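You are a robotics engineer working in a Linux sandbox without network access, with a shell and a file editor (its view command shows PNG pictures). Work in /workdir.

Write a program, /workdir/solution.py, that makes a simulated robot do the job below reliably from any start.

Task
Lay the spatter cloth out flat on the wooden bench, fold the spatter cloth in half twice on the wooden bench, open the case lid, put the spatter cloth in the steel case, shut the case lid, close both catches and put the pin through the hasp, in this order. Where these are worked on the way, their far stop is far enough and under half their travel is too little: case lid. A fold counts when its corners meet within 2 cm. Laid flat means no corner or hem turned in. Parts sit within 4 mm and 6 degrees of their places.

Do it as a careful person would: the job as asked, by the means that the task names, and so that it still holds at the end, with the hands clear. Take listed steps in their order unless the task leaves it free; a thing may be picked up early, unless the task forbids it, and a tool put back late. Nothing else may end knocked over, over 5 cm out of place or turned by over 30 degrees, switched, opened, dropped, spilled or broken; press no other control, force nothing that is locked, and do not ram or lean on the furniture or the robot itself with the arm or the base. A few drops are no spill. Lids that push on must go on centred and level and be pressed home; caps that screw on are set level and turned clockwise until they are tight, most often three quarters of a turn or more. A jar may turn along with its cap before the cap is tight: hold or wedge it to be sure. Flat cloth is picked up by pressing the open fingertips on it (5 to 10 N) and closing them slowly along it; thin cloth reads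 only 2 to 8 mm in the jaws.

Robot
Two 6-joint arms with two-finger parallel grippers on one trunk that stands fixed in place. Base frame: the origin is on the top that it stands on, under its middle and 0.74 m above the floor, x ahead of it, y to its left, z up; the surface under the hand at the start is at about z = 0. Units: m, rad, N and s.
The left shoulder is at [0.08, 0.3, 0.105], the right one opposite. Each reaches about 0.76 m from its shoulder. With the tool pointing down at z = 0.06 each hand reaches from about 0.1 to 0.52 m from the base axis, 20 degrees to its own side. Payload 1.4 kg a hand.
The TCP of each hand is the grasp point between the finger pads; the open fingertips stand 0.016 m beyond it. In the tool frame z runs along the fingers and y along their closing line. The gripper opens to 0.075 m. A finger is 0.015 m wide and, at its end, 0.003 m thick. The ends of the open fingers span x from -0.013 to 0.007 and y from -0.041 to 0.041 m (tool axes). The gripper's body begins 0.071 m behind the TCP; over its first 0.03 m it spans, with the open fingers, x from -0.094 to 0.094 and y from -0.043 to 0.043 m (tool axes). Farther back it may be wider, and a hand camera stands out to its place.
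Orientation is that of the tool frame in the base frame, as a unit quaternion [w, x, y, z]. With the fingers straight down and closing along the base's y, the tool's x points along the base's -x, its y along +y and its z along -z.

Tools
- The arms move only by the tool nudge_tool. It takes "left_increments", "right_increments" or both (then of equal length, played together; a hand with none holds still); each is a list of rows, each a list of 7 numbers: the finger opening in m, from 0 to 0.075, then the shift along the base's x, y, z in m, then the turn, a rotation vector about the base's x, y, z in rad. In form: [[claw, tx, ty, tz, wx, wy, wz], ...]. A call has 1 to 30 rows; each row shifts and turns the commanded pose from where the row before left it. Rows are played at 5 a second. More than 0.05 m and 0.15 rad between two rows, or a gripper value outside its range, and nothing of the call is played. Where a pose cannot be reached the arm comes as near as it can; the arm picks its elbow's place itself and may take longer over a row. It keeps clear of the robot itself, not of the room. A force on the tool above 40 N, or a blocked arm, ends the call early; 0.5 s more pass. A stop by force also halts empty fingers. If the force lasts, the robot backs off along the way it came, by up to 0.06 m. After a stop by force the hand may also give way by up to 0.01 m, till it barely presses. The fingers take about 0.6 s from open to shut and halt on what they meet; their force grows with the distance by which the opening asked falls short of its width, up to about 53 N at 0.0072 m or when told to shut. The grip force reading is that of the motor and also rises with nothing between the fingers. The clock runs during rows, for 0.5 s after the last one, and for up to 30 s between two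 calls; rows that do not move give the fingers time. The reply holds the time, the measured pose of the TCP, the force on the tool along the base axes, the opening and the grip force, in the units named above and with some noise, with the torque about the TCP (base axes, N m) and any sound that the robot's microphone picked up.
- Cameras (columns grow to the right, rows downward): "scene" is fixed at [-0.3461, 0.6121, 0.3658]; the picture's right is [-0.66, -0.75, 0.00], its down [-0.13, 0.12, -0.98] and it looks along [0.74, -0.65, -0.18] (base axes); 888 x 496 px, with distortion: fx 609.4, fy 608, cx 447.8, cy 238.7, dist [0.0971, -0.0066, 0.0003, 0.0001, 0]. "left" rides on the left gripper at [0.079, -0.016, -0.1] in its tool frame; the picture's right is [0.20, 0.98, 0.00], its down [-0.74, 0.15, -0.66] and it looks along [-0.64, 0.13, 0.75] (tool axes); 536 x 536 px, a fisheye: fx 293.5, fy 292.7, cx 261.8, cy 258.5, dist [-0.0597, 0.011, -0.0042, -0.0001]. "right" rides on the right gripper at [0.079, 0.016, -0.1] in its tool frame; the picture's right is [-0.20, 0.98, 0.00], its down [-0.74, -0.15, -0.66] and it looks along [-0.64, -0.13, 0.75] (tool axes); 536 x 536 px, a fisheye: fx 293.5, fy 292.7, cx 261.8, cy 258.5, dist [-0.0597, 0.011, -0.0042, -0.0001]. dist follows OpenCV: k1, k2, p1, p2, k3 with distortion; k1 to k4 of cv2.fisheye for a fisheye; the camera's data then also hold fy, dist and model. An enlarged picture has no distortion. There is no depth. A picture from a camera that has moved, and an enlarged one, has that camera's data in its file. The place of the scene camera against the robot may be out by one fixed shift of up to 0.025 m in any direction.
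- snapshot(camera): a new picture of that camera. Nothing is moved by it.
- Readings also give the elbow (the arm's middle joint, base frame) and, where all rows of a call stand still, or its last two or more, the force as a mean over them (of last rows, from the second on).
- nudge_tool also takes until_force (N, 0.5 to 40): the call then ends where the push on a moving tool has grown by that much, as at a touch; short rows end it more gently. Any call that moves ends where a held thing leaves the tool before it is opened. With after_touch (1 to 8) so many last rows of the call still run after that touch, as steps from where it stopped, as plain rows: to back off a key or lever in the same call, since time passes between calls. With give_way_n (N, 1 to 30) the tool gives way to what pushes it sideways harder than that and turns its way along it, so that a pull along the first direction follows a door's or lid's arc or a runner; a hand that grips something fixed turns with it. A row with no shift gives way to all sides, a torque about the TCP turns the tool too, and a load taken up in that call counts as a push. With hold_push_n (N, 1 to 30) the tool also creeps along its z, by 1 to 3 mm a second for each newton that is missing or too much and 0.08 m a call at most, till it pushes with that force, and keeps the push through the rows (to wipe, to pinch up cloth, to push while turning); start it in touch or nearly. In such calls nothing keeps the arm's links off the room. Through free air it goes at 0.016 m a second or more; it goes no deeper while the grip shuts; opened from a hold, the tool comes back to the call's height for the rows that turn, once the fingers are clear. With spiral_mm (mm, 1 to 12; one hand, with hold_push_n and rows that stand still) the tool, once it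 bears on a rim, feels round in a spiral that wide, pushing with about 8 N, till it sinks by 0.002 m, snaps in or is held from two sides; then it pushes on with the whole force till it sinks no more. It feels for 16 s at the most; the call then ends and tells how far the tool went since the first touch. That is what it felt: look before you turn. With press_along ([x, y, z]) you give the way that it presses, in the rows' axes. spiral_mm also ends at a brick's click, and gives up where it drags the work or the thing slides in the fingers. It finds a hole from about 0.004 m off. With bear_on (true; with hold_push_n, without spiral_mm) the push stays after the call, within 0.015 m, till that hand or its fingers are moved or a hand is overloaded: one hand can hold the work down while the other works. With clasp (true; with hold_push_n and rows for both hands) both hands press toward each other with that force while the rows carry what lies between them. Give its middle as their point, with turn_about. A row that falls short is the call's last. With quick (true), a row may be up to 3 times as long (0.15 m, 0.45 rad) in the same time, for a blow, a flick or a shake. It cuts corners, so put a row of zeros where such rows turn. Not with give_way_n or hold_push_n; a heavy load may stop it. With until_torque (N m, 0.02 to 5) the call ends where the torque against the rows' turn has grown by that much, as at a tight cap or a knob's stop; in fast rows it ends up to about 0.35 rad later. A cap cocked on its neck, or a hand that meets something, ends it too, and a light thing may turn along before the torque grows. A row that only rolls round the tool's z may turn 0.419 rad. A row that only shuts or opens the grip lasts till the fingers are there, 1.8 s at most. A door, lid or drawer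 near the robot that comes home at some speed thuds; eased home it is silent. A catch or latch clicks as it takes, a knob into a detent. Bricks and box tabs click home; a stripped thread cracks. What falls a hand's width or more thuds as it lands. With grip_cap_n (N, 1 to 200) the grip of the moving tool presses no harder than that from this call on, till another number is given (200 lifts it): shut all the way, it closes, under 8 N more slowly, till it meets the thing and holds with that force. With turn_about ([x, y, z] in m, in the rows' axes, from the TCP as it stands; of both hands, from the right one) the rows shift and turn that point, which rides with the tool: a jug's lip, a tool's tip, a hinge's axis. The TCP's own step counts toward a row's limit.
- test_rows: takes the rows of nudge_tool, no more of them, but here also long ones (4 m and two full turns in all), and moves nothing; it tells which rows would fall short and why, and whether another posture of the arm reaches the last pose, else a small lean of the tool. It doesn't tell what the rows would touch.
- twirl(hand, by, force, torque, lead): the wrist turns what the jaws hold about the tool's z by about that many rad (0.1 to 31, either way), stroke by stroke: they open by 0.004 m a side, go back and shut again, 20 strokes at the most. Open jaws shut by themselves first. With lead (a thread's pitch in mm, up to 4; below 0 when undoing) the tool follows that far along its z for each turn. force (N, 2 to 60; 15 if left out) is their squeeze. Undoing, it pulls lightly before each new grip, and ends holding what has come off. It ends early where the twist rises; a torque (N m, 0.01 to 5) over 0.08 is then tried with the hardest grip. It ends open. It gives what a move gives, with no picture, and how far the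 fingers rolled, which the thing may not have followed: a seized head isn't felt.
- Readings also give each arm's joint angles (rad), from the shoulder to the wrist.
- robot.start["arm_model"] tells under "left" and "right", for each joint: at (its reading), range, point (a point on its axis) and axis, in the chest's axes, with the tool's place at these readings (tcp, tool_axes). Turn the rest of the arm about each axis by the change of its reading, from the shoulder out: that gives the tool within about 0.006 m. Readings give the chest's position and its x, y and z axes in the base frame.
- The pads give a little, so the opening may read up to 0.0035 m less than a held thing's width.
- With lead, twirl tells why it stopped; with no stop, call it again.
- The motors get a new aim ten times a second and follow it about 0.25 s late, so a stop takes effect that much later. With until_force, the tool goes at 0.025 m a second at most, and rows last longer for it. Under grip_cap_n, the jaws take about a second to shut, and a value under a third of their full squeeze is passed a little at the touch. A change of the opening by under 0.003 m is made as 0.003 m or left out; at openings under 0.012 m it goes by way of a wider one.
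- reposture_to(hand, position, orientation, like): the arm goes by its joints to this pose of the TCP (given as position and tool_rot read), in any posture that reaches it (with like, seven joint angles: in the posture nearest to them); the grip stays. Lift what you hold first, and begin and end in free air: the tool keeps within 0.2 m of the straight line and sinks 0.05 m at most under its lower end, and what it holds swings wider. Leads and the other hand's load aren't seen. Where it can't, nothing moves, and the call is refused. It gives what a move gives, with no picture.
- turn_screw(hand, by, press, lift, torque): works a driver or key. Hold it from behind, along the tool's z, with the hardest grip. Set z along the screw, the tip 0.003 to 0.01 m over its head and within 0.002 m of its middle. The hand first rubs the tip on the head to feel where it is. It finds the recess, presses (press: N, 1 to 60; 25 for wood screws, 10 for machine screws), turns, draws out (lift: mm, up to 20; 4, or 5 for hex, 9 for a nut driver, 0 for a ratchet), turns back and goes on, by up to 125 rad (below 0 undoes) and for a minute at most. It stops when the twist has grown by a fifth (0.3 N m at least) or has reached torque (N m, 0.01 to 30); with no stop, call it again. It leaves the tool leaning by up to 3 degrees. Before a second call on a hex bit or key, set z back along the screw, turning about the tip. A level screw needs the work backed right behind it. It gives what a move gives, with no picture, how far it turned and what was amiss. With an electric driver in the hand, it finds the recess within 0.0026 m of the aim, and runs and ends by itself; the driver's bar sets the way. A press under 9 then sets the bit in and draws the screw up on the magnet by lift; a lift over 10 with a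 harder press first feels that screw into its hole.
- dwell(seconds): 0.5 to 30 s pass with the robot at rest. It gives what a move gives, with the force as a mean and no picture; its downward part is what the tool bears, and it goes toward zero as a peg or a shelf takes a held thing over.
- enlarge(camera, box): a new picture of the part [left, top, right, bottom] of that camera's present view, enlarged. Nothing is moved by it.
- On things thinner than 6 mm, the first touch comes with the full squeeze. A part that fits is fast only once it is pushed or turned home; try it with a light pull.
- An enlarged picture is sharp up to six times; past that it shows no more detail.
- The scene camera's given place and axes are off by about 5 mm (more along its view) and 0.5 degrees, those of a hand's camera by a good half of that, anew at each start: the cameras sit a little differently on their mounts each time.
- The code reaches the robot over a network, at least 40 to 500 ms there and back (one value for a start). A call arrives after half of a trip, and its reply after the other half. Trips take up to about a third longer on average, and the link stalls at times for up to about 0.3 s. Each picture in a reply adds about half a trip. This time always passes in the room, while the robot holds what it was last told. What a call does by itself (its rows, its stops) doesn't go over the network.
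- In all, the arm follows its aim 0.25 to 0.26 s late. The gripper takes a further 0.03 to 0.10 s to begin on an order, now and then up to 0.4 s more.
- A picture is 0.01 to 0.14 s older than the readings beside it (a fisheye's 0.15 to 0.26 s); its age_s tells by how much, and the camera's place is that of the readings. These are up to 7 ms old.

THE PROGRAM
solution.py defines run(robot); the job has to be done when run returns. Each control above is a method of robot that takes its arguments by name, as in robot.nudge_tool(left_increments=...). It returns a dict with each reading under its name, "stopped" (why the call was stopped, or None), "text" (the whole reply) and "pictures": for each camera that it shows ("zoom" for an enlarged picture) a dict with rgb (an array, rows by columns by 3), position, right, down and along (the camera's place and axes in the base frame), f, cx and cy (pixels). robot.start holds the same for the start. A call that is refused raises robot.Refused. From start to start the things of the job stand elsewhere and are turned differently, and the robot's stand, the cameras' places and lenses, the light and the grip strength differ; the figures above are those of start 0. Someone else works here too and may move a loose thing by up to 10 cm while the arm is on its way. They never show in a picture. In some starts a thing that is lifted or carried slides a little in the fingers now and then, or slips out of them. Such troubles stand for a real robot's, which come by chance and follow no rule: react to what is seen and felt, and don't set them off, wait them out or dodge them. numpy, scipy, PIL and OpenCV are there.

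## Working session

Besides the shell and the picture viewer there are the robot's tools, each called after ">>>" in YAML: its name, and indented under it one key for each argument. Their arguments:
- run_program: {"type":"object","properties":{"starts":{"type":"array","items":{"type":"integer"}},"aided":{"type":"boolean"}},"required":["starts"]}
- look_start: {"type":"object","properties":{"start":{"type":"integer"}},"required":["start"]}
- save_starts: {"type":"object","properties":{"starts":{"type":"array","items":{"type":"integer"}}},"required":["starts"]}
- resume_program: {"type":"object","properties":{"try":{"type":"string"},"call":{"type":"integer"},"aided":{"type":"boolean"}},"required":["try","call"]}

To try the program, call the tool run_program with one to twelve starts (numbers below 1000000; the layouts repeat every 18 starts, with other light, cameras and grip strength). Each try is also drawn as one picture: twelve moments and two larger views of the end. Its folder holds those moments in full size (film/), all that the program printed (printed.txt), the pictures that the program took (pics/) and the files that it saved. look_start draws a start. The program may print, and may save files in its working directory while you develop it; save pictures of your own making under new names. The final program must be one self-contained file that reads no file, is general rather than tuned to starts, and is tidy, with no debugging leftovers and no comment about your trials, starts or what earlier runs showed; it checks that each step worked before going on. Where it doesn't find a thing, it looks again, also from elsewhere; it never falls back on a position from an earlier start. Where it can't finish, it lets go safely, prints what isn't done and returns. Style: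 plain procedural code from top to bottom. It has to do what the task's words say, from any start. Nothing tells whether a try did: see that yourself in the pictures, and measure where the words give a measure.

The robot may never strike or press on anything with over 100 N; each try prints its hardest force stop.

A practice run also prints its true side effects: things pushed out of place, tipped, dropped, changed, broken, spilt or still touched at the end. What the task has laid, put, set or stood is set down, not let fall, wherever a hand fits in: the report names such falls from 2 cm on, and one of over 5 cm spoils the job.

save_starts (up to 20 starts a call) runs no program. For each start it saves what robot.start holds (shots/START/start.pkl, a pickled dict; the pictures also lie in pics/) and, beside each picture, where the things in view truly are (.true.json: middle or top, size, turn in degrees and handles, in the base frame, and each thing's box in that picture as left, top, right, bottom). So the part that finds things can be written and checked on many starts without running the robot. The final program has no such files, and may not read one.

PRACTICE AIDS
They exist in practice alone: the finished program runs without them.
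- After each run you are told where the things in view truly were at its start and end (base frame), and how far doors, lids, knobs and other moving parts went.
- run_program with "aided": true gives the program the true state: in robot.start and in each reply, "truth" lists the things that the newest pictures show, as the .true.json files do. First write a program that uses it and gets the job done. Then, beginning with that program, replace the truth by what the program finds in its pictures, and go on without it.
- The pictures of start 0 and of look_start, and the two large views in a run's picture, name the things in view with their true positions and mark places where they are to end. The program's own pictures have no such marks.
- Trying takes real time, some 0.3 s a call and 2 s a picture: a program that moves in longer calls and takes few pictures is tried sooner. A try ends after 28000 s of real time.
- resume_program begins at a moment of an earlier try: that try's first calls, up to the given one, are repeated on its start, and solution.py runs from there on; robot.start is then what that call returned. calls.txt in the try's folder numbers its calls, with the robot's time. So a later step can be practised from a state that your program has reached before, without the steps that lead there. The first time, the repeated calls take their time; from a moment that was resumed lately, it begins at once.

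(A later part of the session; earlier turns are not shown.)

View /workdir/dev/a.png

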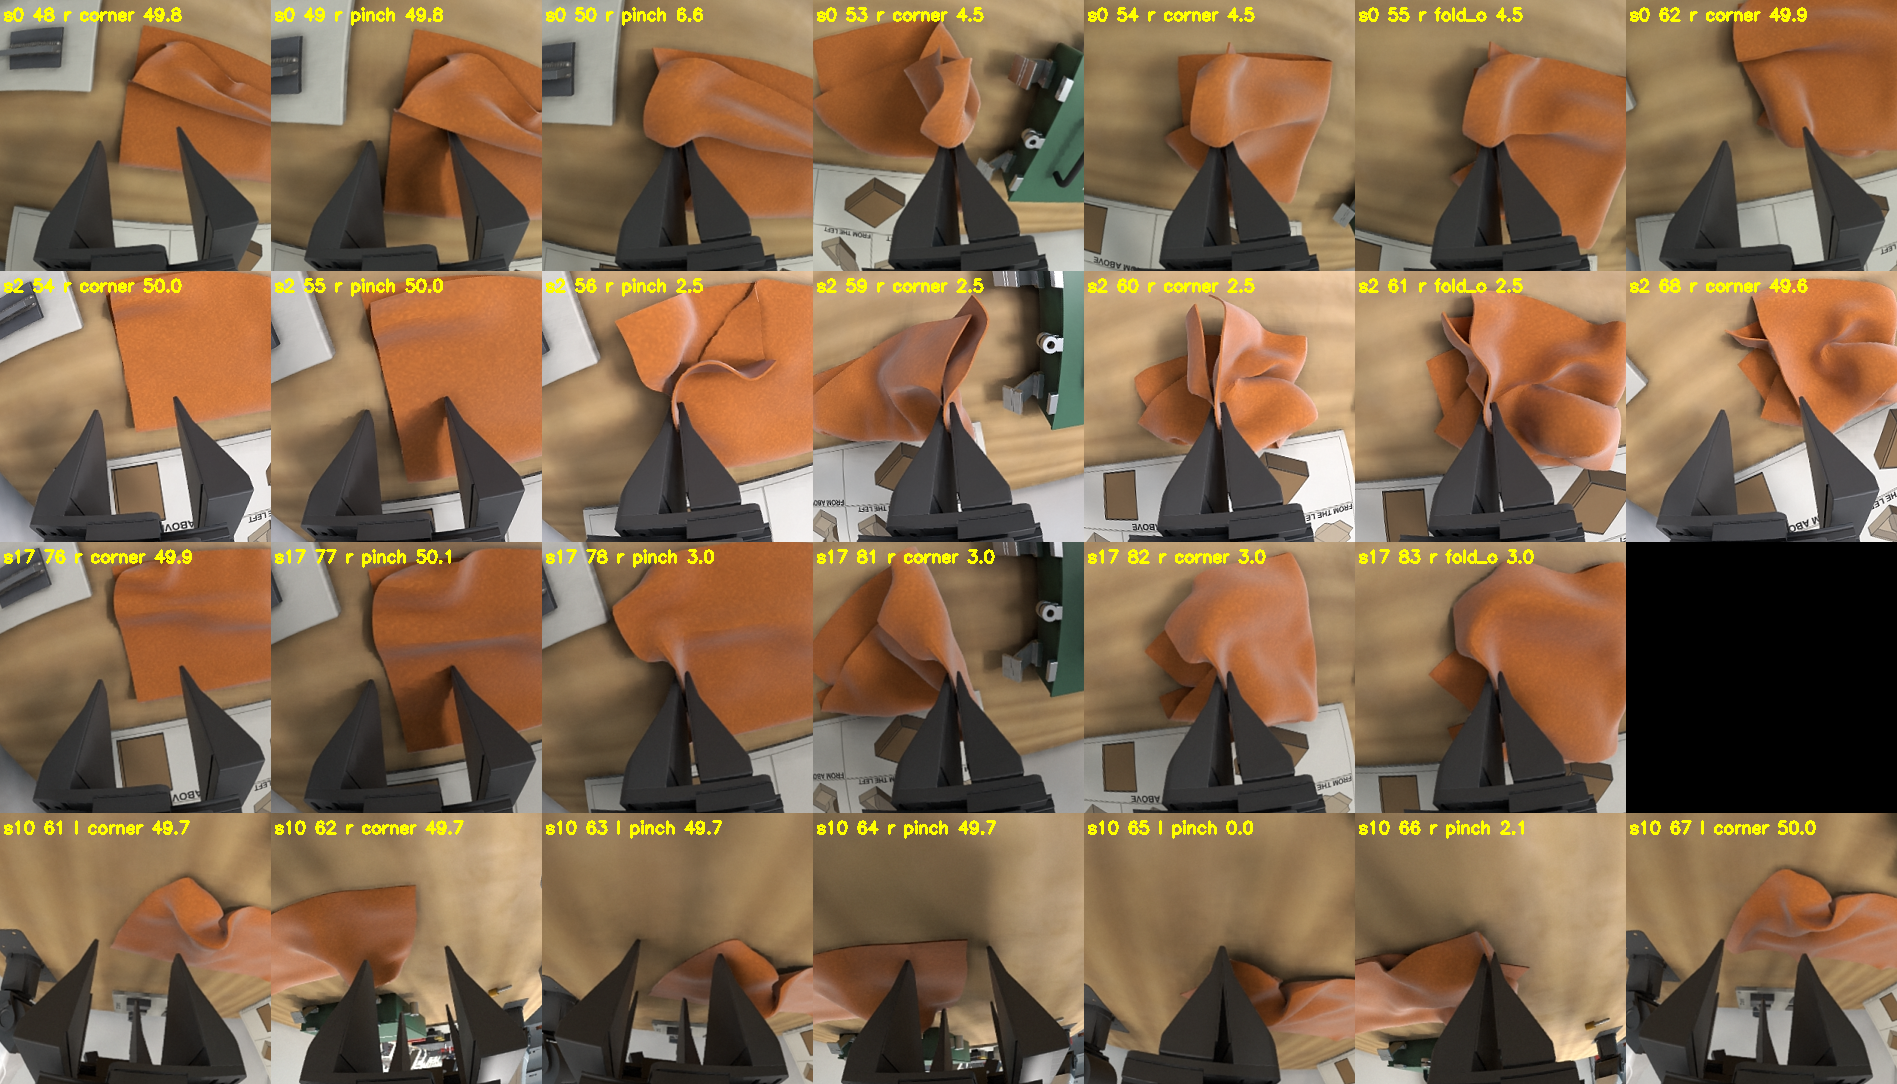

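```bash
cd /workdir; ls; wc -l src/*; cat src/c_move.py
```

```text
dev
pics
runs
shots
solution.py
src
start0
    169 src/a_geom.py
    113 src/b_calib.py
    314 src/c_move.py
    148 src/d_hold.py
     68 src/dev.py
    180 src/e_see.py
    283 src/f_flat.py
     60 src/g_fold.py
    269 src/h_case.py
      0 src/old
     76 src/x10.py
     32 src/x11.py
     40 src/x12.py
    101 src/x13.py
     41 src/x8.py
     75 src/x9.py
   1969 total


# ---------------------------------------------------------------- keeping clear

def in_room(x, y, z=0.0):
    """A point given in the case's frame: x along the hinge, y from the catches to the hinge."""
    return np.stack(np.broadcast_arrays(x, y, z), -1) @ turn(2, S.case[2]).T + [S.case[0], S.case[1], 0]


def in_case(points):
    return (np.asarray(points, float) - [S.case[0], S.case[1], 0]) @ turn(2, S.case[2])


def body(hand, q, grip, errors=None):
    """Centres and radii of spheres that cover the arm. The fingers come first and the upper arm last."""
    errors = S.errors[hand] if errors is None else errors
    half = grip / 2
    finger = ((0.002, 0.002, 0.012, 0.004), (-0.002, 0.003, 0, 0.008), (-0.008, 0.004, -0.015, 0.012),
              (-0.012, 0.007, -0.035, 0.016), (-0.006, 0.012, -0.058, 0.015), (-0.04, 0.008, -0.052, 0.02),
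              (-0.08, 0.012, -0.06, 0.014))
    gripper = [[x, side * (half + y), z, r] for x, y, z, r in finger for side in (1, -1)]
    gripper += [[x, y, -0.083, 0.017] for x in (-0.078, -0.044, -0.012) for y in (-0.03, 0.03)]
    gripper += [[-0.07, 0, -0.105, 0.03], [-0.044, 0, -0.115, 0.034], [-0.044, 0, -0.15, 0.034],
                [0.03, -0.008 * SIDE[hand], -0.11, 0.01], [0.085, -0.016 * SIDE[hand], -0.104, 0.02]]
    parts = ([[0, 0, z, 0.038] for z in (0, 0.07, 0.14, 0.2)],
             [[0, 0, 0, 0.05]] + [[-0.06, 0, z, 0.035] for z in (0.05, 0.11, 0.17)],
             [[-0.07, 0, 0, 0.044], [-0.03, 0, -0.04, 0.035], [0, 0, -0.074, 0.045]], gripper)
    centres = [origin[..., None, :] + np.array(part)[:, :3] @ np.swapaxes(R, -1, -2)
               for (origin, R), part in zip(links(hand, q + errors[:6]), parts)]
    radii = np.concatenate([np.array(part)[:, 3] for part in parts[::-1]])
    return np.concatenate(centres[::-1], -2) + errors[6:9], radii


def box_distance(points, low, high):
    gap = np.maximum(np.array(low) - points, points - np.array(high))
    return size(np.maximum(gap, 0)) + np.minimum(gap.max(-1), 0)


def own_clearance(hand, q, grip, other):
    """How far the arm keeps from the robot itself, beyond the room that the robot insists on."""
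    centres, radii = body(hand, q, grip, np.zeros(9))
    own = size(centres[..., :-4, None, :] - centres[..., None, -4:-1, :]).min(-1) - radii[-1] - 0.012
    own[..., -4:] = 1
    centres, radii = centres[..., :-4, :], radii[:-4]
    gaps = [own, size(centres[..., :2]) - np.where(centres[..., 2] < 0.12, 0.062, 0.04)]
    gaps += [box_distance(centres, [0.025, y - 0.1, -1], [0.095, y + 0.1, 0.07]) - 0.017 for y in (-0.3, 0.3)]
    if other is not False:
        other = joints(OTHER[hand]) if other is True else other
        theirs, their_radii = body(OTHER[hand], other, S.grip[OTHER[hand]], np.zeros(9))
        squares = (centres ** 2).sum(-1)[..., None] + (theirs ** 2).sum(-1)[..., None, :]
        apart = np.sqrt(abs(squares - 2 * centres @ np.swapaxes(theirs, -1, -2)))
        gaps.append((apart - their_radii).min(-1) - 0.015)
    return (np.min(gaps, 0) - radii).min(-1)


def clearance(hand, q, grip=OPEN, floor=0.0, case=True, other=True):
    """The arm's least distance from the room. The bench counts as `floor` high, and not for the fingers at 0."""
    centres, radii = body(hand, q, grip)
    local, radii = in_case(centres[..., :-4, :]), radii[:-4]
    bench = local[..., 2] - floor
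    if floor == 0:
        bench[..., :8] = 1
    boxes = [([-1, -2], [-0.025, S.side, 0.045]), ([-1, 0.2], [1, 2, 0.075])]  # the tray and the fixture
    if case:
        boxes += [([-0.14, -0.087], [-0.106, -0.063, 0.056]), ([-0.088, -0.172], [0.088, -0.106, 0.042]),
                  ([-0.088, -0.14], [0.088, -0.106, 0.06])]  # the ring and the catches
    if case and S.lid_open:
        boxes += [([-0.112, -0.115], [0.112, -0.106, 0.05]), ([-0.112, 0.106], [0.112, 0.19, 0.05]), ([-0.112, 0.11], [0.112, 0.19, 0.29])]
        boxes += [([x - 0.003, -0.115], [x + 0.003, 0.115, 0.05]) for x in (-0.109, 0.109)]
    elif case:
        boxes += [([-0.112, -0.115], [0.112, 0.12, 0.056]), ([-0.052, -0.072], [0.052, -0.058, 0.088])]
    leaflet = 0.866 * (S.far - local[..., 0]) + 0.5 * local[..., 2]
    gaps = [bench, leaflet] + [box_distance(local, [*low, -1], high) for low, high in boxes]
    return np.nan_to_num(np.minimum((np.min(gaps, 0) - radii).min(-1), own_clearance(hand, q, grip, other)), nan=-1.0)


# ---------------------------------------------------------------- moving

def joints(hand):
    return read_joints(S.reply, hand)


def tip_pose(hand):
    p, R = true_tool(hand, joints(hand), S.errors[hand])
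    return p + R @ TIP, R


def joints_at(hand, tip, R):
    return readings_for(hand, tip - R @ TIP, R)


def width(hand):
    return S.reply[hand + "_grip_width"]


def angle_between(A, B):
    return np.arccos(np.clip(((A * B).sum((-1, -2)) - 1) / 2, -1, 1))


def hand_axes(yaw, lean=0.0):
    """Fingers down and closing across the heading `yaw`, their tips leaning forward along it."""
    return turn(2, yaw) @ turn(1, -np.asarray(lean)) @ DOWN


def play(rows, **options):
    """Send rows to the hands. Returns why they were stopped, if they were."""
    for first in range(0, max(map(len, rows.values())), 30):
        part = {hand: np.array(r[first:first + 30], float) for hand, r in rows.items()}
        S.reply = S.robot.nudge_tool(**{hand + "_increments": r.tolist() for hand, r in part.items()}, **options)
        S.grip.update({hand: r[-1, 0] for hand, r in part.items()})
        if S.reply["stopped"]:
            return S.reply["stopped"]
    return None


def follow(paths, step=0.035, grip=None, **options):
    """Run the hands together along finely spaced paths of joint readings, at most `step` a row."""
    poses = {hand: forward(hand, path) for hand, path in paths.items()}
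    if any(np.isnan(p).any() for p, _ in poses.values()):
        raise Failed("a place is out of reach")
    effort = np.max([np.maximum(size(np.diff(p, axis=0)) / step, angle_between(R[1:], R[:-1]) / 0.135)
                     for p, R in poses.values()], 0)
    effort = np.r_[0, np.cumsum(effort + 1e-6)]
    marks = np.linspace(0, effort[-1], int(effort[-1]) + 2)
    rows = {}
    for hand, path in paths.items():
        p, R = forward(hand, np.stack([np.interp(marks, effort, joint) for joint in np.transpose(path)], -1))
        turns = Rotation.from_matrix(R[1:] @ R[:-1].transpose(0, 2, 1)).as_rotvec()
        rows[hand] = np.c_[np.full(len(turns), S.grip[hand] if grip is None else grip), np.diff(p, axis=0), turns]
    return play(rows, **options)


def through(waypoints, pieces=12):
    """A finely spaced path through joint waypoints."""
    return np.concatenate([np.linspace(a, b, pieces, axis=-2) for a, b in zip(waypoints, waypoints[1:])], -2)


def line(hand, tip, R=None):
    """The joint path on which the fingertips go straight to a place."""
    start, R0 = tip_pose(hand)
    share = np.linspace(0, 1, 25)[:, None]
    turning = np.zeros(3) if R is None else Rotation.from_matrix(R @ R0.T).as_rotvec()
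    return joints_at(hand, start + share * (tip - start), spin(share * turning) @ R0)


def go(hand, tip, R=None, **options):
    return follow({hand: line(hand, tip, R)}, **options)


def shift(hands, by, step=0.03, **options):
    """Move the hands by a vector without turning them."""
    count = int(size(np.array(by, float)) / step) + 1
    return play({hand: [[S.grip[hand], *np.divide(by, count), 0, 0, 0]] * count for hand in hands}, **options)


def settle(aims, within=0.0012):
    """Take out what the soft joints leave between the fingertips and their aims."""
    for _ in range(4):
        misses = {hand: aim - tip_pose(hand)[0] for hand, aim in aims.items()}
        rows = {hand: [[S.grip[hand], *miss * min(1, 0.03 / size(miss)), 0, 0, 0]]
                for hand, miss in misses.items() if size(miss) > within}
        if not rows or play(rows):
            return


def fingers(hands, openings, **options):
    return play({hand: [[opening, 0, 0, 0, 0, 0, 0] for opening in openings] for hand in hands}, **options)


def travel(hand, goal, grip=None, floor=None):
    """Take the arm through free air to the joint readings `goal`, round what is in the way."""
    start, floor = joints(hand), S.pile if floor is None else floor
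    spread = np.linspace(0, 0.7, 240)[:, None] * [1, 1, 1, 1, 0.5, 0.3]
    vias = np.clip((start + goal) / 2 + spread * S.random.normal(size=spread.shape), JOINT_LOW + 0.06, JOINT_HIGH - 0.06)
    paths = through([start + 0 * vias, vias, goal + 0 * vias], 9)
    tight = np.maximum(0.03 - clearance(hand, paths, floor=floor), 0) + 0.3 * np.maximum(0.05 - joint_room(paths), 0)
    via = vias[np.argmin(size(vias - start) + size(vias - goal) + 1000 * (tight ** 2).sum(1) + 10 * tight.sum(1))]
    if follow({hand: through([start, via, goal], 20)}, step=0.045, grip=grip):
        raise Failed(f"the {hand} arm met something on its way")
    return size(forward(hand, joints(hand))[0] - forward(hand, goal)[0]) < 0.03


def park(hand):
    """Fold the arm back over its own base."""
    travel(hand, np.array([0.1 * SIDE[hand], -0.5, 1.95, 1.2, 0, 0]), grip=OPEN)


# ---------------------------------------------------------------- looking

def arms_in_sight(hand, q):
    """The spheres that can hide something from this hand's camera: its own arm above the wrist, and the other arm."""
    (own, own_radii), (theirs, their_radii) = body(hand, q, OPEN), body(OTHER[hand], joints(OTHER[hand]), OPEN)
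    fixed = np.r_[theirs, [arm_base(h) - 0.05 * UP for h in SIDE]]
    fixed = np.broadcast_to(fixed, own.shape[:-2] + fixed.shape)
    return np.concatenate([own[..., -8:, :], fixed], -2), np.r_[own_radii[-8:], their_radii, 0.05, 0.05] + 0.008


def look(hand, box=None):
    """A picture from a hand's camera, with the camera's true place."""
    if box is None:
        view = S.robot.snapshot(camera=hand)["pictures"][hand]
    else:
        view = S.robot.enlarge(camera=hand, box=[int(b) for b in box])["pictures"]["zoom"]
    view = dict(view, hand=hand, q=joints(hand), grip=width(hand), arms=arms_in_sight(hand, joints(hand)))
    view["eye"], view["axes"] = true_camera(hand, view["q"], S.errors[hand])
    keep_view(view)  # dev
    return view


def viewpoints(hand, target, near, far, count=6000, slants=(0, 1)):
    """Reachable joint readings from which the camera sees the target above the fingers."""
    slant, bearing, roll, distance = S.random.uniform([slants[0], 0, 0, near], [slants[1], 7, 7, far], (count, 4)).T
    camera = turn(2, bearing) @ turn(1, np.pi - slant) @ turn(2, roll)
    eye = target - camera[..., 2] * distance[:, None]
    eye0, axes0 = true_camera(hand, joints(hand), S.errors[hand])
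    p0, R0 = true_tool(hand, joints(hand), S.errors[hand])
    R = camera @ turn(0, -0.48) @ axes0.T @ R0
    q = readings_for(hand, eye + R @ (R0.T @ (p0 - eye0)), R)
    good = joint_room(q) > 0.1
    good[good] = clearance(hand, q[good], floor=S.pile) > 0.025
    return q[good]


def behind_arms(eye, directions, centres, radii):
    centres = centres - eye[..., None, :]
    grazing = np.sqrt(np.maximum((centres ** 2).sum(-1) - radii ** 2, 0))
    return (directions @ np.swapaxes(centres, -1, -2) > grazing[..., None, :]).any(-1)


def shows(hand, q, spots):
    """Which spots the camera has in clear sight at joint readings q, and the way from it to each."""
    eye, axes = true_camera(hand, q, S.errors[hand])
    lens = S.robot.start["pictures"][hand]
    ways = spots - eye[..., None, :]
    u, v = np.moveaxis(to_pixels(lens, ways @ axes) - [lens["cx"], lens["cy"]], -1, 0)
    clear = (np.hypot(u, v) < 245) & (v < 0.6 * np.maximum(0, abs(u) - 100) - 55)
    return clear & ~behind_arms(eye, unit(ways), *arms_in_sight(hand, q)), ways


def look_over(hand, spots, views=(), distance=0.35, from_side=False):
    """Take the picture that adds most to what the views so far show of these spots."""
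    spots = np.reshape(spots, (-1, 3))
    q = viewpoints(hand, spots.mean(0), 0.6 * distance, 1.5 * distance, 8000, (1.2, 1.7) if from_side else (0, 1))
    if len(q) == 0:
        raise Failed("there is no view of a place")
    clear, ways = shows(hand, q, spots)
    worth = clear * abs(from_side - unit(ways)[..., 2] ** 2) * np.minimum(distance / size(ways), 1)
    for view in views:
        seen, old_ways = shows(view["hand"], view["q"], spots)
        worth *= np.where(seen, 0.4 * np.minimum(size(unit(ways) - unit(old_ways)) / 0.45, 1), 1)
    travel(hand, q[np.argmax(worth.sum(1) / (1 + 0.04 * size(q - joints(hand))))], grip=OPEN)
    return look(hand)


def square(middle, side, count=5):
    """A level grid of spots about a point."""
    steps = np.linspace(-side / 2, side / 2, count)
    return middle + np.array([[x, y, 0] for x in steps for y in steps])


def rough_case(view):
    """The place (x, y, yaw) of the shut case, if this view shows most of it."""
    mask = case_mask(view)
    if mask is None:
        return None
    points = on_plane(view, outline(mask), CASE_TOP)[:, :2]
    middle, sides, angle = cv2.minAreaRect(points.astype(np.float32) * 1000)
    if min(sides) < 150 or max(sides) > 330:
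        return None
    yaws = np.radians(angle) + np.arange(4) * np.pi / 2
    lid = np.stack(np.meshgrid(np.linspace(-0.05, 0.05, 20), np.linspace(-0.09, -0.04, 20), [0.075]), -1)[:, :, 0]
    dark = view["rgb"][..., 1] < 0.6 * np.median(view["rgb"][mask][:, 1])
    handle = [sample(view, dark, lid @ turn(2, yaw).T + np.r_[middle, 0] / 1000).mean() + np.cos(yaw) for yaw in yaws]
    return np.r_[np.array(middle) / 1000, (yaws[np.argmax(handle)] + np.pi) % (2 * np.pi) - np.pi]


def find_case():
    """Find the case, and from views all round it what the readings of each arm are out by."""
    rest = {hand: joints(hand) for hand in SIDE}
    for hand in SIDE:
        shift([hand], [-0.08, 0, 0.02])
        park(hand)
    for hand, y in (("left", 0.1), ("right", -0.1), ("left", 0.3), ("right", -0.3)):
        case = rough_case(look_over(hand, square([0.35, y, 0], 0.3)))
        if case is not None:
            break
        park(hand)
    else:
        raise Failed("the case was not found")
    S.case, views = case, []
    for _ in range(2):
        for hand in ("left", "right"):
            park(OTHER[hand])
            q = viewpoints(hand, in_room(0, 0, CASE_TOP), 0.2, 0.45, 12000)
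            chosen = [q[0]]
            while len(chosen) < 10:
                chosen.append(q[np.argmax(size((q[:, None] - chosen) * [2, 1.5, 1.5, 1.5, 1, 0.7]).min(1))])
            while chosen:
                travel(hand, chosen.pop(np.argmin(size(chosen - joints(hand)))))
                views.append(look(hand))
        S.case, S.errors, left_over = fit_errors(views, S.case, rest)
        note("case", S.case, "left over", np.percentile(left_over, [50, 80, 100]) * 293, len(left_over))  # dev
        if np.percentile(left_over, 80) < 0.008:
            return
    raise Failed("the views of the case do not agree")


def begin(robot):
    S.robot, S.reply = robot, robot.start
    S.grip = {hand: OPEN for hand in SIDE}
    S.errors = {hand: 0 * ERROR_SPREAD for hand in SIDE}
    S.random = np.random.default_rng(0)
    S.case, S.lid_open = np.array([0.36, 0.1, 0.0]), False
    S.far, S.side, S.pile, S.held = 0.12, -0.505, 0.09, {}wc: src/old: Is a directory
```

```bash
cd /workdir; cat src/d_hold.py src/g_fold.py src/x13.py
```

```text
# ---------------------------------------------------------------- taking and carrying

HOVER = 0.06
RELEASE = 0.022  # from this height the pinched pleat springs open as it lands


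def heading(v):
    return np.arctan2(v[..., 1], v[..., 0])


def level(angle):
    """The level unit vector with this heading."""
    return np.stack([np.cos(angle), np.sin(angle), 0 * angle], -1)


def wrap(angle, period=2 * np.pi):
    return (angle + period / 2) % period - period / 2


def strain(hand, q, grip, want=0.015, **room):
    """A cost that is nil where the arm has room in its joints and round it, and passes 1 where it has too little."""
    return (np.maximum(0.16 - joint_room(q), 0) / 0.09) ** 4 + (
        np.maximum(want - clearance(hand, q, grip, **room), 0) / (want - 0.004)) ** 4


def stance(hand, point, closing, grip, tilt=0.0, toward=(0, 0, 0), **room):
    """The best tool axes for a pinch at a point along the heading `closing`, and their cost.

    The fingertips are level, or by `tilt` the one ahead is higher. If they can, they point down and so far `toward`."""
    yaw, lean = (a.ravel() for a in np.meshgrid(closing + np.radians(np.arange(0, 360, 5)), np.arange(-0.75, 0.8, 0.05)))
    R = hand_axes(yaw, lean)
    cost = size(R[..., 2] * [1, 1, 0] - toward) ** 2 + 8 * wrap(yaw + np.pi / 2 - closing, np.pi) ** 2
    R, cost = spin(tilt * level(closing - np.pi / 2)) @ R[cost < 2], cost[cost < 2]
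    for rise in (0, HOVER):
        q = joints_at(hand, point + rise * UP, R)
        cost = cost + strain(hand, q, grip, **room) + 0.015 * np.nan_to_num((q[:, 4:] ** 2).sum(1))
    return R[np.argmin(cost)], cost.min()


def stances(points, closing, grip, tilt):
    """The tool axes for hands that pinch at the same time and keep clear of each other, and the greater cost."""
    axes, costs, other = {}, {}, len(points) == 1
    for hand in ("left", "right", "left") if len(points) > 1 else points:
        across = points.get(OTHER[hand], points[hand]) - points[hand]
        toward = unit(across) * max(0, 6 * (0.205 - size(across)))
        axes[hand], costs[hand] = stance(hand, points[hand], closing, grip, tilt, toward, other=other)
        other = joints_at(hand, points[hand] + HOVER / 2 * UP, axes[hand])
    return axes, max(costs.values())


def hover(hand, point, R, opening):
    if not travel(hand, joints_at(hand, point + HOVER * UP, R), grip=opening):
        raise Failed(f"the {hand} arm was kept from its place")


def bear_down(points, push):
    """From above them, set the fingertips on these points and press."""
    follow({hand: line(hand, point + 0.012 * UP) for hand, point in points.items()}, 0.02)
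    settle({hand: point + 0.009 * UP for hand, point in points.items()}, 0.002)
    shift(points, -0.012 * UP)
    play({hand: [[S.grip[hand], 0, 0, 0, 0, 0, 0]] * 5 for hand in points}, hold_push_n=push, press_along=[0, 0, -1])


def pinch(points, push=7):
    """From above it, press the open fingertips on the cloth and close them along it. True if cloth is then held."""
    bear_down(points, push)
    for hand in points: look(hand)  # dev
    for _ in range(3):
        steps = [*np.arange(max(map(width, points)) - 0.004, 0.002, -0.004), 0, 0]
        if not fingers(points, steps, hold_push_n=push, press_along=[0, 0, -1]):
            break
    S.held.update({hand: tip_pose(hand)[1] for hand in points})
    ease(points, 0.015)
    for hand in points: look(hand); note("pinched", hand, width(hand))  # dev
    return all(map(holds, points))


def holds(hand):
    return width(hand) > 0.00025


def ease(hands, height=0.012):
    """Take the push off the bench."""
    aims = {hand: tip_pose(hand)[0] * [1, 1, 0] + height * UP for hand in hands}
    shift(hands, (0.012 + height) * UP)
    settle(aims, 0.006)


def plan_carry(hand, route, beside):
    """Joint readings that take the fingertips along a route, the jaws kept square to the cloth as the arm allows."""
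    start, R = tip_pose(hand)
    points = through([start, *route], 6)
    turning = Rotation.from_matrix(S.held[hand] @ R.T).as_rotvec()
    wishes = spin(np.linspace(0, 1, len(points))[:, None] * turning) @ R
    path = [joints(hand)]
    for k, (point, wish) in enumerate(zip(points[1:], wishes[1:]), 1):
        hem, other = np.cross(wish[:, 1], UP), beside is not None and beside[k]
        for spread in (0.4, 0.12, 0.03):
            tries = spin(np.linspace(0, spread, 120)[:, None] * S.random.normal(size=(120, 3))) @ R
            q = joints_at(hand, point, tries)
            cost = 0.6 * angle_between(tries, wish) ** 2 + 2 * (tries[..., 1] @ hem) ** 2 + 0.2 * size(q - path[-1]) ** 2
            best = np.argmin(np.nan_to_num(cost + strain(hand, q, 0, 0.02, other=other), nan=1e9))
            R = tries[best]
        path.append(q[best])


def carry(routes, step=0.02, **options):
    """Take the hands along their routes, turning them to the axes in S.held."""
    paths = {}
    for hand in ("left", "right", "left") if len(routes) > 1 else routes:
        paths[hand] = plan_carry(hand, routes[hand], paths.get(OTHER[hand]))
    for hand, path in paths.items():  # dev
        note("carry", hand, "room", joint_room(path).min(), "clear", clearance(hand, path, 0, other=paths.get(OTHER[hand], False)).min(), "jump", abs(np.diff(path, axis=0)).max(), "z", forward(hand, path[-1])[1][:, 2].round(2), "y", forward(hand, path[-1])[1][:, 1].round(2))  # dev
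    return follow({hand: through(path, 4) for hand, path in paths.items()}, step, **options)


def turn_held(hands, angle):
    S.held.update({hand: turn(2, wrap(angle)) @ S.held[hand] for hand in hands})


def between_hands():
    return tip_pose("right")[0] - tip_pose("left")[0]


def abreast(x, y, z, span):
    """Places for the two hands side by side about a point of the case's frame."""
    return {hand: in_room(x, y + SIDE[hand] * span / 2, z) for hand in SIDE}


def stretch(most):
    """Move the hands apart till the cloth between them is taut. Returns how far apart they then are."""
    way = unit(between_hands())
    while size(between_hands()) < most:
        stopped = play({hand: [[0, *(-0.003 * SIDE[hand] * way), 0, 0, 0], [0] * 7, [0] * 7] for hand in SIDE})
        pull = np.subtract(S.reply["left_force"], S.reply["right_force"]) @ way / 2
        note("span", size(between_hands()), "pull", pull)  # dev
        if stopped or pull > 3:
            break
    return size(between_hands())


def let_go(hands, opening=0.06):
    """Open the fingers where they are and lift them clear."""
    fingers(hands, [0.012, opening / 2, opening, opening])
    carry({hand: [tip_pose(hand)[0] + 0.07 * UP] for hand in hands})


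# ---------------------------------------------------------------- folding

def fold_over(hands, start, way, breadth):
    """Hang the cloth by its held hem, lay its lower half from `start` along `way`, and bring the hem back on its end."""
    corners = {end: start + side * breadth / 2 * np.cross(UP, way) for end, side in SIDE.items()}
    span = min(size(between_hands()), breadth - 2 * INSET) - 0.002 if len(hands) > 1 else 0

    def places():
        along = unit(corners["right"] - corners["left"])
        return {hand: (corners["left"] + corners["right"]) * [0.5, 0.5, 0] - SIDE[hand] * span / 2 * along for hand in hands}

    if hang(places()):
        draw(places(), way, [(-0.008, HANG + 0.015)])
        draw(places(), way, [(0.007, HANG - 0.014), (0.045, 0.235), (0.12, 0.18), (0.18, 0.115)])
        scene(); corners_again(corners, hands)  # dev
        draw(places(), way, [(0.148, 0.116), (0.1, 0.106), (0.06, 0.075)])
        seen = corners_again(corners, hands)
        note("bottom", *(x for e in seen for x in (e, in_case(seen[e]), truth_of(seen[e]), seen[e] - corners[e])))  # dev
        moved = np.mean([seen[end] - corners[end] for end in seen] or [np.zeros(3)], 0)
        corners = {end: seen.get(end, corners[end] + moved) for end in SIDE}
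        turn_held(hands, heading(into_cloth(corners)) - heading(way))
        draw(places(), into_cloth(corners), [(0.045, 0.052), (TUCK + 0.006, RELEASE + 0.003)], step=0.012)
        for hand in hands: look(hand)  # dev
    let_go(hands)


def bundle(mask):
    """The least rectangle round an outline: its corners from the near left one counterclockwise, and its sides."""
    box = from_map(cv2.boxPoints(cv2.minAreaRect(outline(mask))))
    box = box[np.argsort((heading(box - box.mean(0)) - S.case[2] - np.pi / 2) % (2 * np.pi))]
    return box, size(box[[1, 3]] - box[0])


def fold_once(sheet):
    corners = {"left": sheet[0], "right": sheet[1]}
    short = near_edge("right") - in_case(sheet[1])[0]
    if short > 0.008:
        push_back({"right": sheet[1]}, short + 0.012)
        views, mask = survey(sheet.mean(0))
        state("pushed")  # dev
        corners = {hand: end["point"] for hand, end in near_ends(sure_corners(views), mask).items()}
    if not take_hem(corners, list(SIDE), S.case[2]):
        return False
    fold_over(list(SIDE), in_room(out_from_robot(0.27), LANE), away(), CLOTH)
    return True


def stow(length):
    """Carry the held packet over the open case and lay it on the floor, from the hinge toward the catches."""
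    way, drop = level(S.case[2] - np.pi / 2), length - TUCK
    far = in_room(0, length / 2, 0.004)
    carry({"right": [tip_pose("right")[0] * [1, 1, 0] + (drop + 0.1) * UP]})
    scene()  # dev
    draw({"right": far}, way, [(0.1, drop + 0.1), (0.01, drop + 0.06), (0, drop + 0.012)])
    scene(); look("right")  # dev
    draw({"right": far}, way, [(0.008, drop - 0.012), (0.05, drop - 0.035), (drop - 0.03, 0.055), (drop - 0.006, RELEASE + 0.003)], step=0.012)
    look("right")  # dev
    let_go(["right"])
def peek(tag,middle):
    park('left'); views,mask=survey(middle); state(tag); box,sides=bundle(mask); note('bundle',sides,mask.sum()/9e4,in_case(box).round(3)); return mask,box,sides
_survey=survey
def survey(middle):
    if S.reply['clock']>600: raise Failed('time')
    return _survey(middle)
def true_turn(a,b):
    a=(a-a.mean(0))*[1,1,0]; b=(b-b.mean(0))*[1,1,0]; return np.arctan2(np.cross(a,b)[:,2].sum(),(a*b).sum())
def lay_flat():
    near, heap = {hand: near_edge(hand) for hand in SIDE}, in_room(out_from_robot(0.315), LANE)
    note('near',near['left']+S.case[0],near['right']+S.case[0])
    far = min(S.far - 0.015, near['right'] + CLOTH, out_from_robot(0.45 + 0.2 * max(S.case[1] - 0.095, 0)))
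    to_turn, before, pulls, misses, laid, swap = None, None, 0, 0, False, False
    for _ in range(24):
        park("left")
        views, mask = survey(in_room(far - CLOTH / 2, LANE))
        state("flat")
        sheet, corners = flat_corners(mask), sure_corners(views)
        T=D.truth['spatter cloth']
        if sheet is not None: return sheet
        if laid and T['lies_open']>=.96: return bundle(mask)[0]
        ends = near_ends(corners, mask)
        points = {hand: end["point"] for hand, end in ends.items()}
        span = size(points["left"] - points["right"])
        note("ends", span, *(x for e in ends.values() for x in (truth_of(e["point"]), e["doubt"], e["rough"])))
        if before is not None:
            done=true_turn(before[1],true_corners()); note('turned',done,turn_between(before[0],mask))
            to_turn, before = to_turn - done, None
        elif to_turn is None:
            aim = S.case[2] + np.pi / 4 - (heading(corners[0]["inward"]) if corners else 0)
            to_turn = 1.7 + wrap(aim - 1.7, np.pi / 2)
        try:
            if laid:
                laid=False
                hems=[(d+.5*abs(a),a,h) for d,h in hems_between(corners,mask) for a in [wrap(S.case[2]-heading(into_cloth(h)))] if d<14]
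                d,to_turn,hem=min(hems,key=lambda h:h[0]) if hems else (0,-np.pi/2,None)
                note('HEM',d,to_turn,*([truth_of(p) for p in hem.values()] if hem else ()))
                if abs(to_turn)>2.5: swap,to_turn=True,0
                elif abs(to_turn)>.6 and hem and D.start in (2,3,13):
                    first='left' if to_turn<0 else 'right'; way=into_cloth(hem); moves=[]
                    for hand in (first,OTHER[first]):
                        inward=level(heading(way)-SIDE[hand]*np.pi/4)
                        moves.append((hem[hand]*[1,1,0]+.028*inward,in_room(near['right']+.035,LANE+SIDE[hand]*(.09 if hand==first else .125))))
                    for m in moves: drag({'right':m}); scene()
                    to_turn=0; continue
            short={hand:near[hand]-in_case(p)[0] for hand,p in points.items()}
            if abs(to_turn) > 0.55:
                before = mask,true_corners()
                turn_cloth(middle_of(mask), heap, np.clip(1.15 * to_turn,-2.3,2.3))
            elif pulls < 2 and (span < 0.27 or max(end["rough"] for end in ends.values()) > 0.07) and not (swap and span>.2):
                pull_out(ends, near)
                pulls += 1
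            elif max(short.values())>.012 and misses<3:
                push_back({h:points[h] for h in SIDE if short[h]>-.01}, max(short.values())+.012)
                misses += 1
            elif take_hem(points, list(SIDE), S.case[2], (0, 0, 0.05, -0.03)[misses % 4], False):
                if swap: lay_away()
                else: lay_sheet(far)
                to_turn, pulls, misses, laid, swap = 0, 0, 0, not swap, False
            else:
                misses += 1
                pulls -= misses % 2 == 0
        except Failed as e:
            note('FAILED',e); misses+=1
    raise Failed("the cloth does not lie flat")
def main(robot):
    global RELEASE
    dev_begin(robot)
    RELEASE={0:.018,7:.018,1:.018,8:.027,12:.027,9:.027}.get(D.start,.022)
    sheet=lay_flat()
    for _ in range(2):
        if fold_once(sheet): break
        sheet=peek('again',sheet.mean(0))[1]
    else: return
    mask,box,sides=peek('fold1',in_room(out_from_robot(.345),LANE))
    way=level(S.case[2]+np.pi/2)
    if D.start not in (4,10):
        for tilt in (.03,.07):
            if take_hem({'left':box[1],'right':box[2]},['right'],heading(way),tilt,False): break
        else: return
        fold_over(['right'],in_room(out_from_robot(.33),LANE-.075),way,CLOTH/2)
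    else:
        to=in_room(out_from_robot(.38),LANE+.05); left=np.pi/2
        for _ in range(3):
            turn_cloth(middle_of(mask),to,left*1.1); mask,box,sides=peek('strip',to)
            long=box[1]-box[0] if sides[0]>sides[1] else box[3]-box[0]
            left=wrap(S.case[2]-heading(long)-.6,np.pi)+.6
            if abs(left)<.3: break
        for tilt in (.03,.07):
            if take_hem({'left':box[0],'right':box[1]},list(SIDE),S.case[2],tilt,False): break
        else: return
        fold_over(list(SIDE),in_room(out_from_robot(.28),LANE+.05),away(),CLOTH/2)
    mask,box,sides=peek('fold2',in_room(out_from_robot(.345),LANE))
    park('right'); swing_lid(0,LID_STOP+0.02); S.lid_open=True; park('left')
    hem={'left':box[1],'right':box[2]} if D.start not in (4,10) else {'left':box[0],'right':box[1]}
    for tilt in (.08,.13):
        if take_hem(hem,['right'],heading(way),tilt,False): break
    else: return
    stow(.15)
    for _ in range(2): look_over('right',square(in_room(0,0,0.004),0.2),LOG[-1:] if _ else (),.3)
    state('stowed')
```

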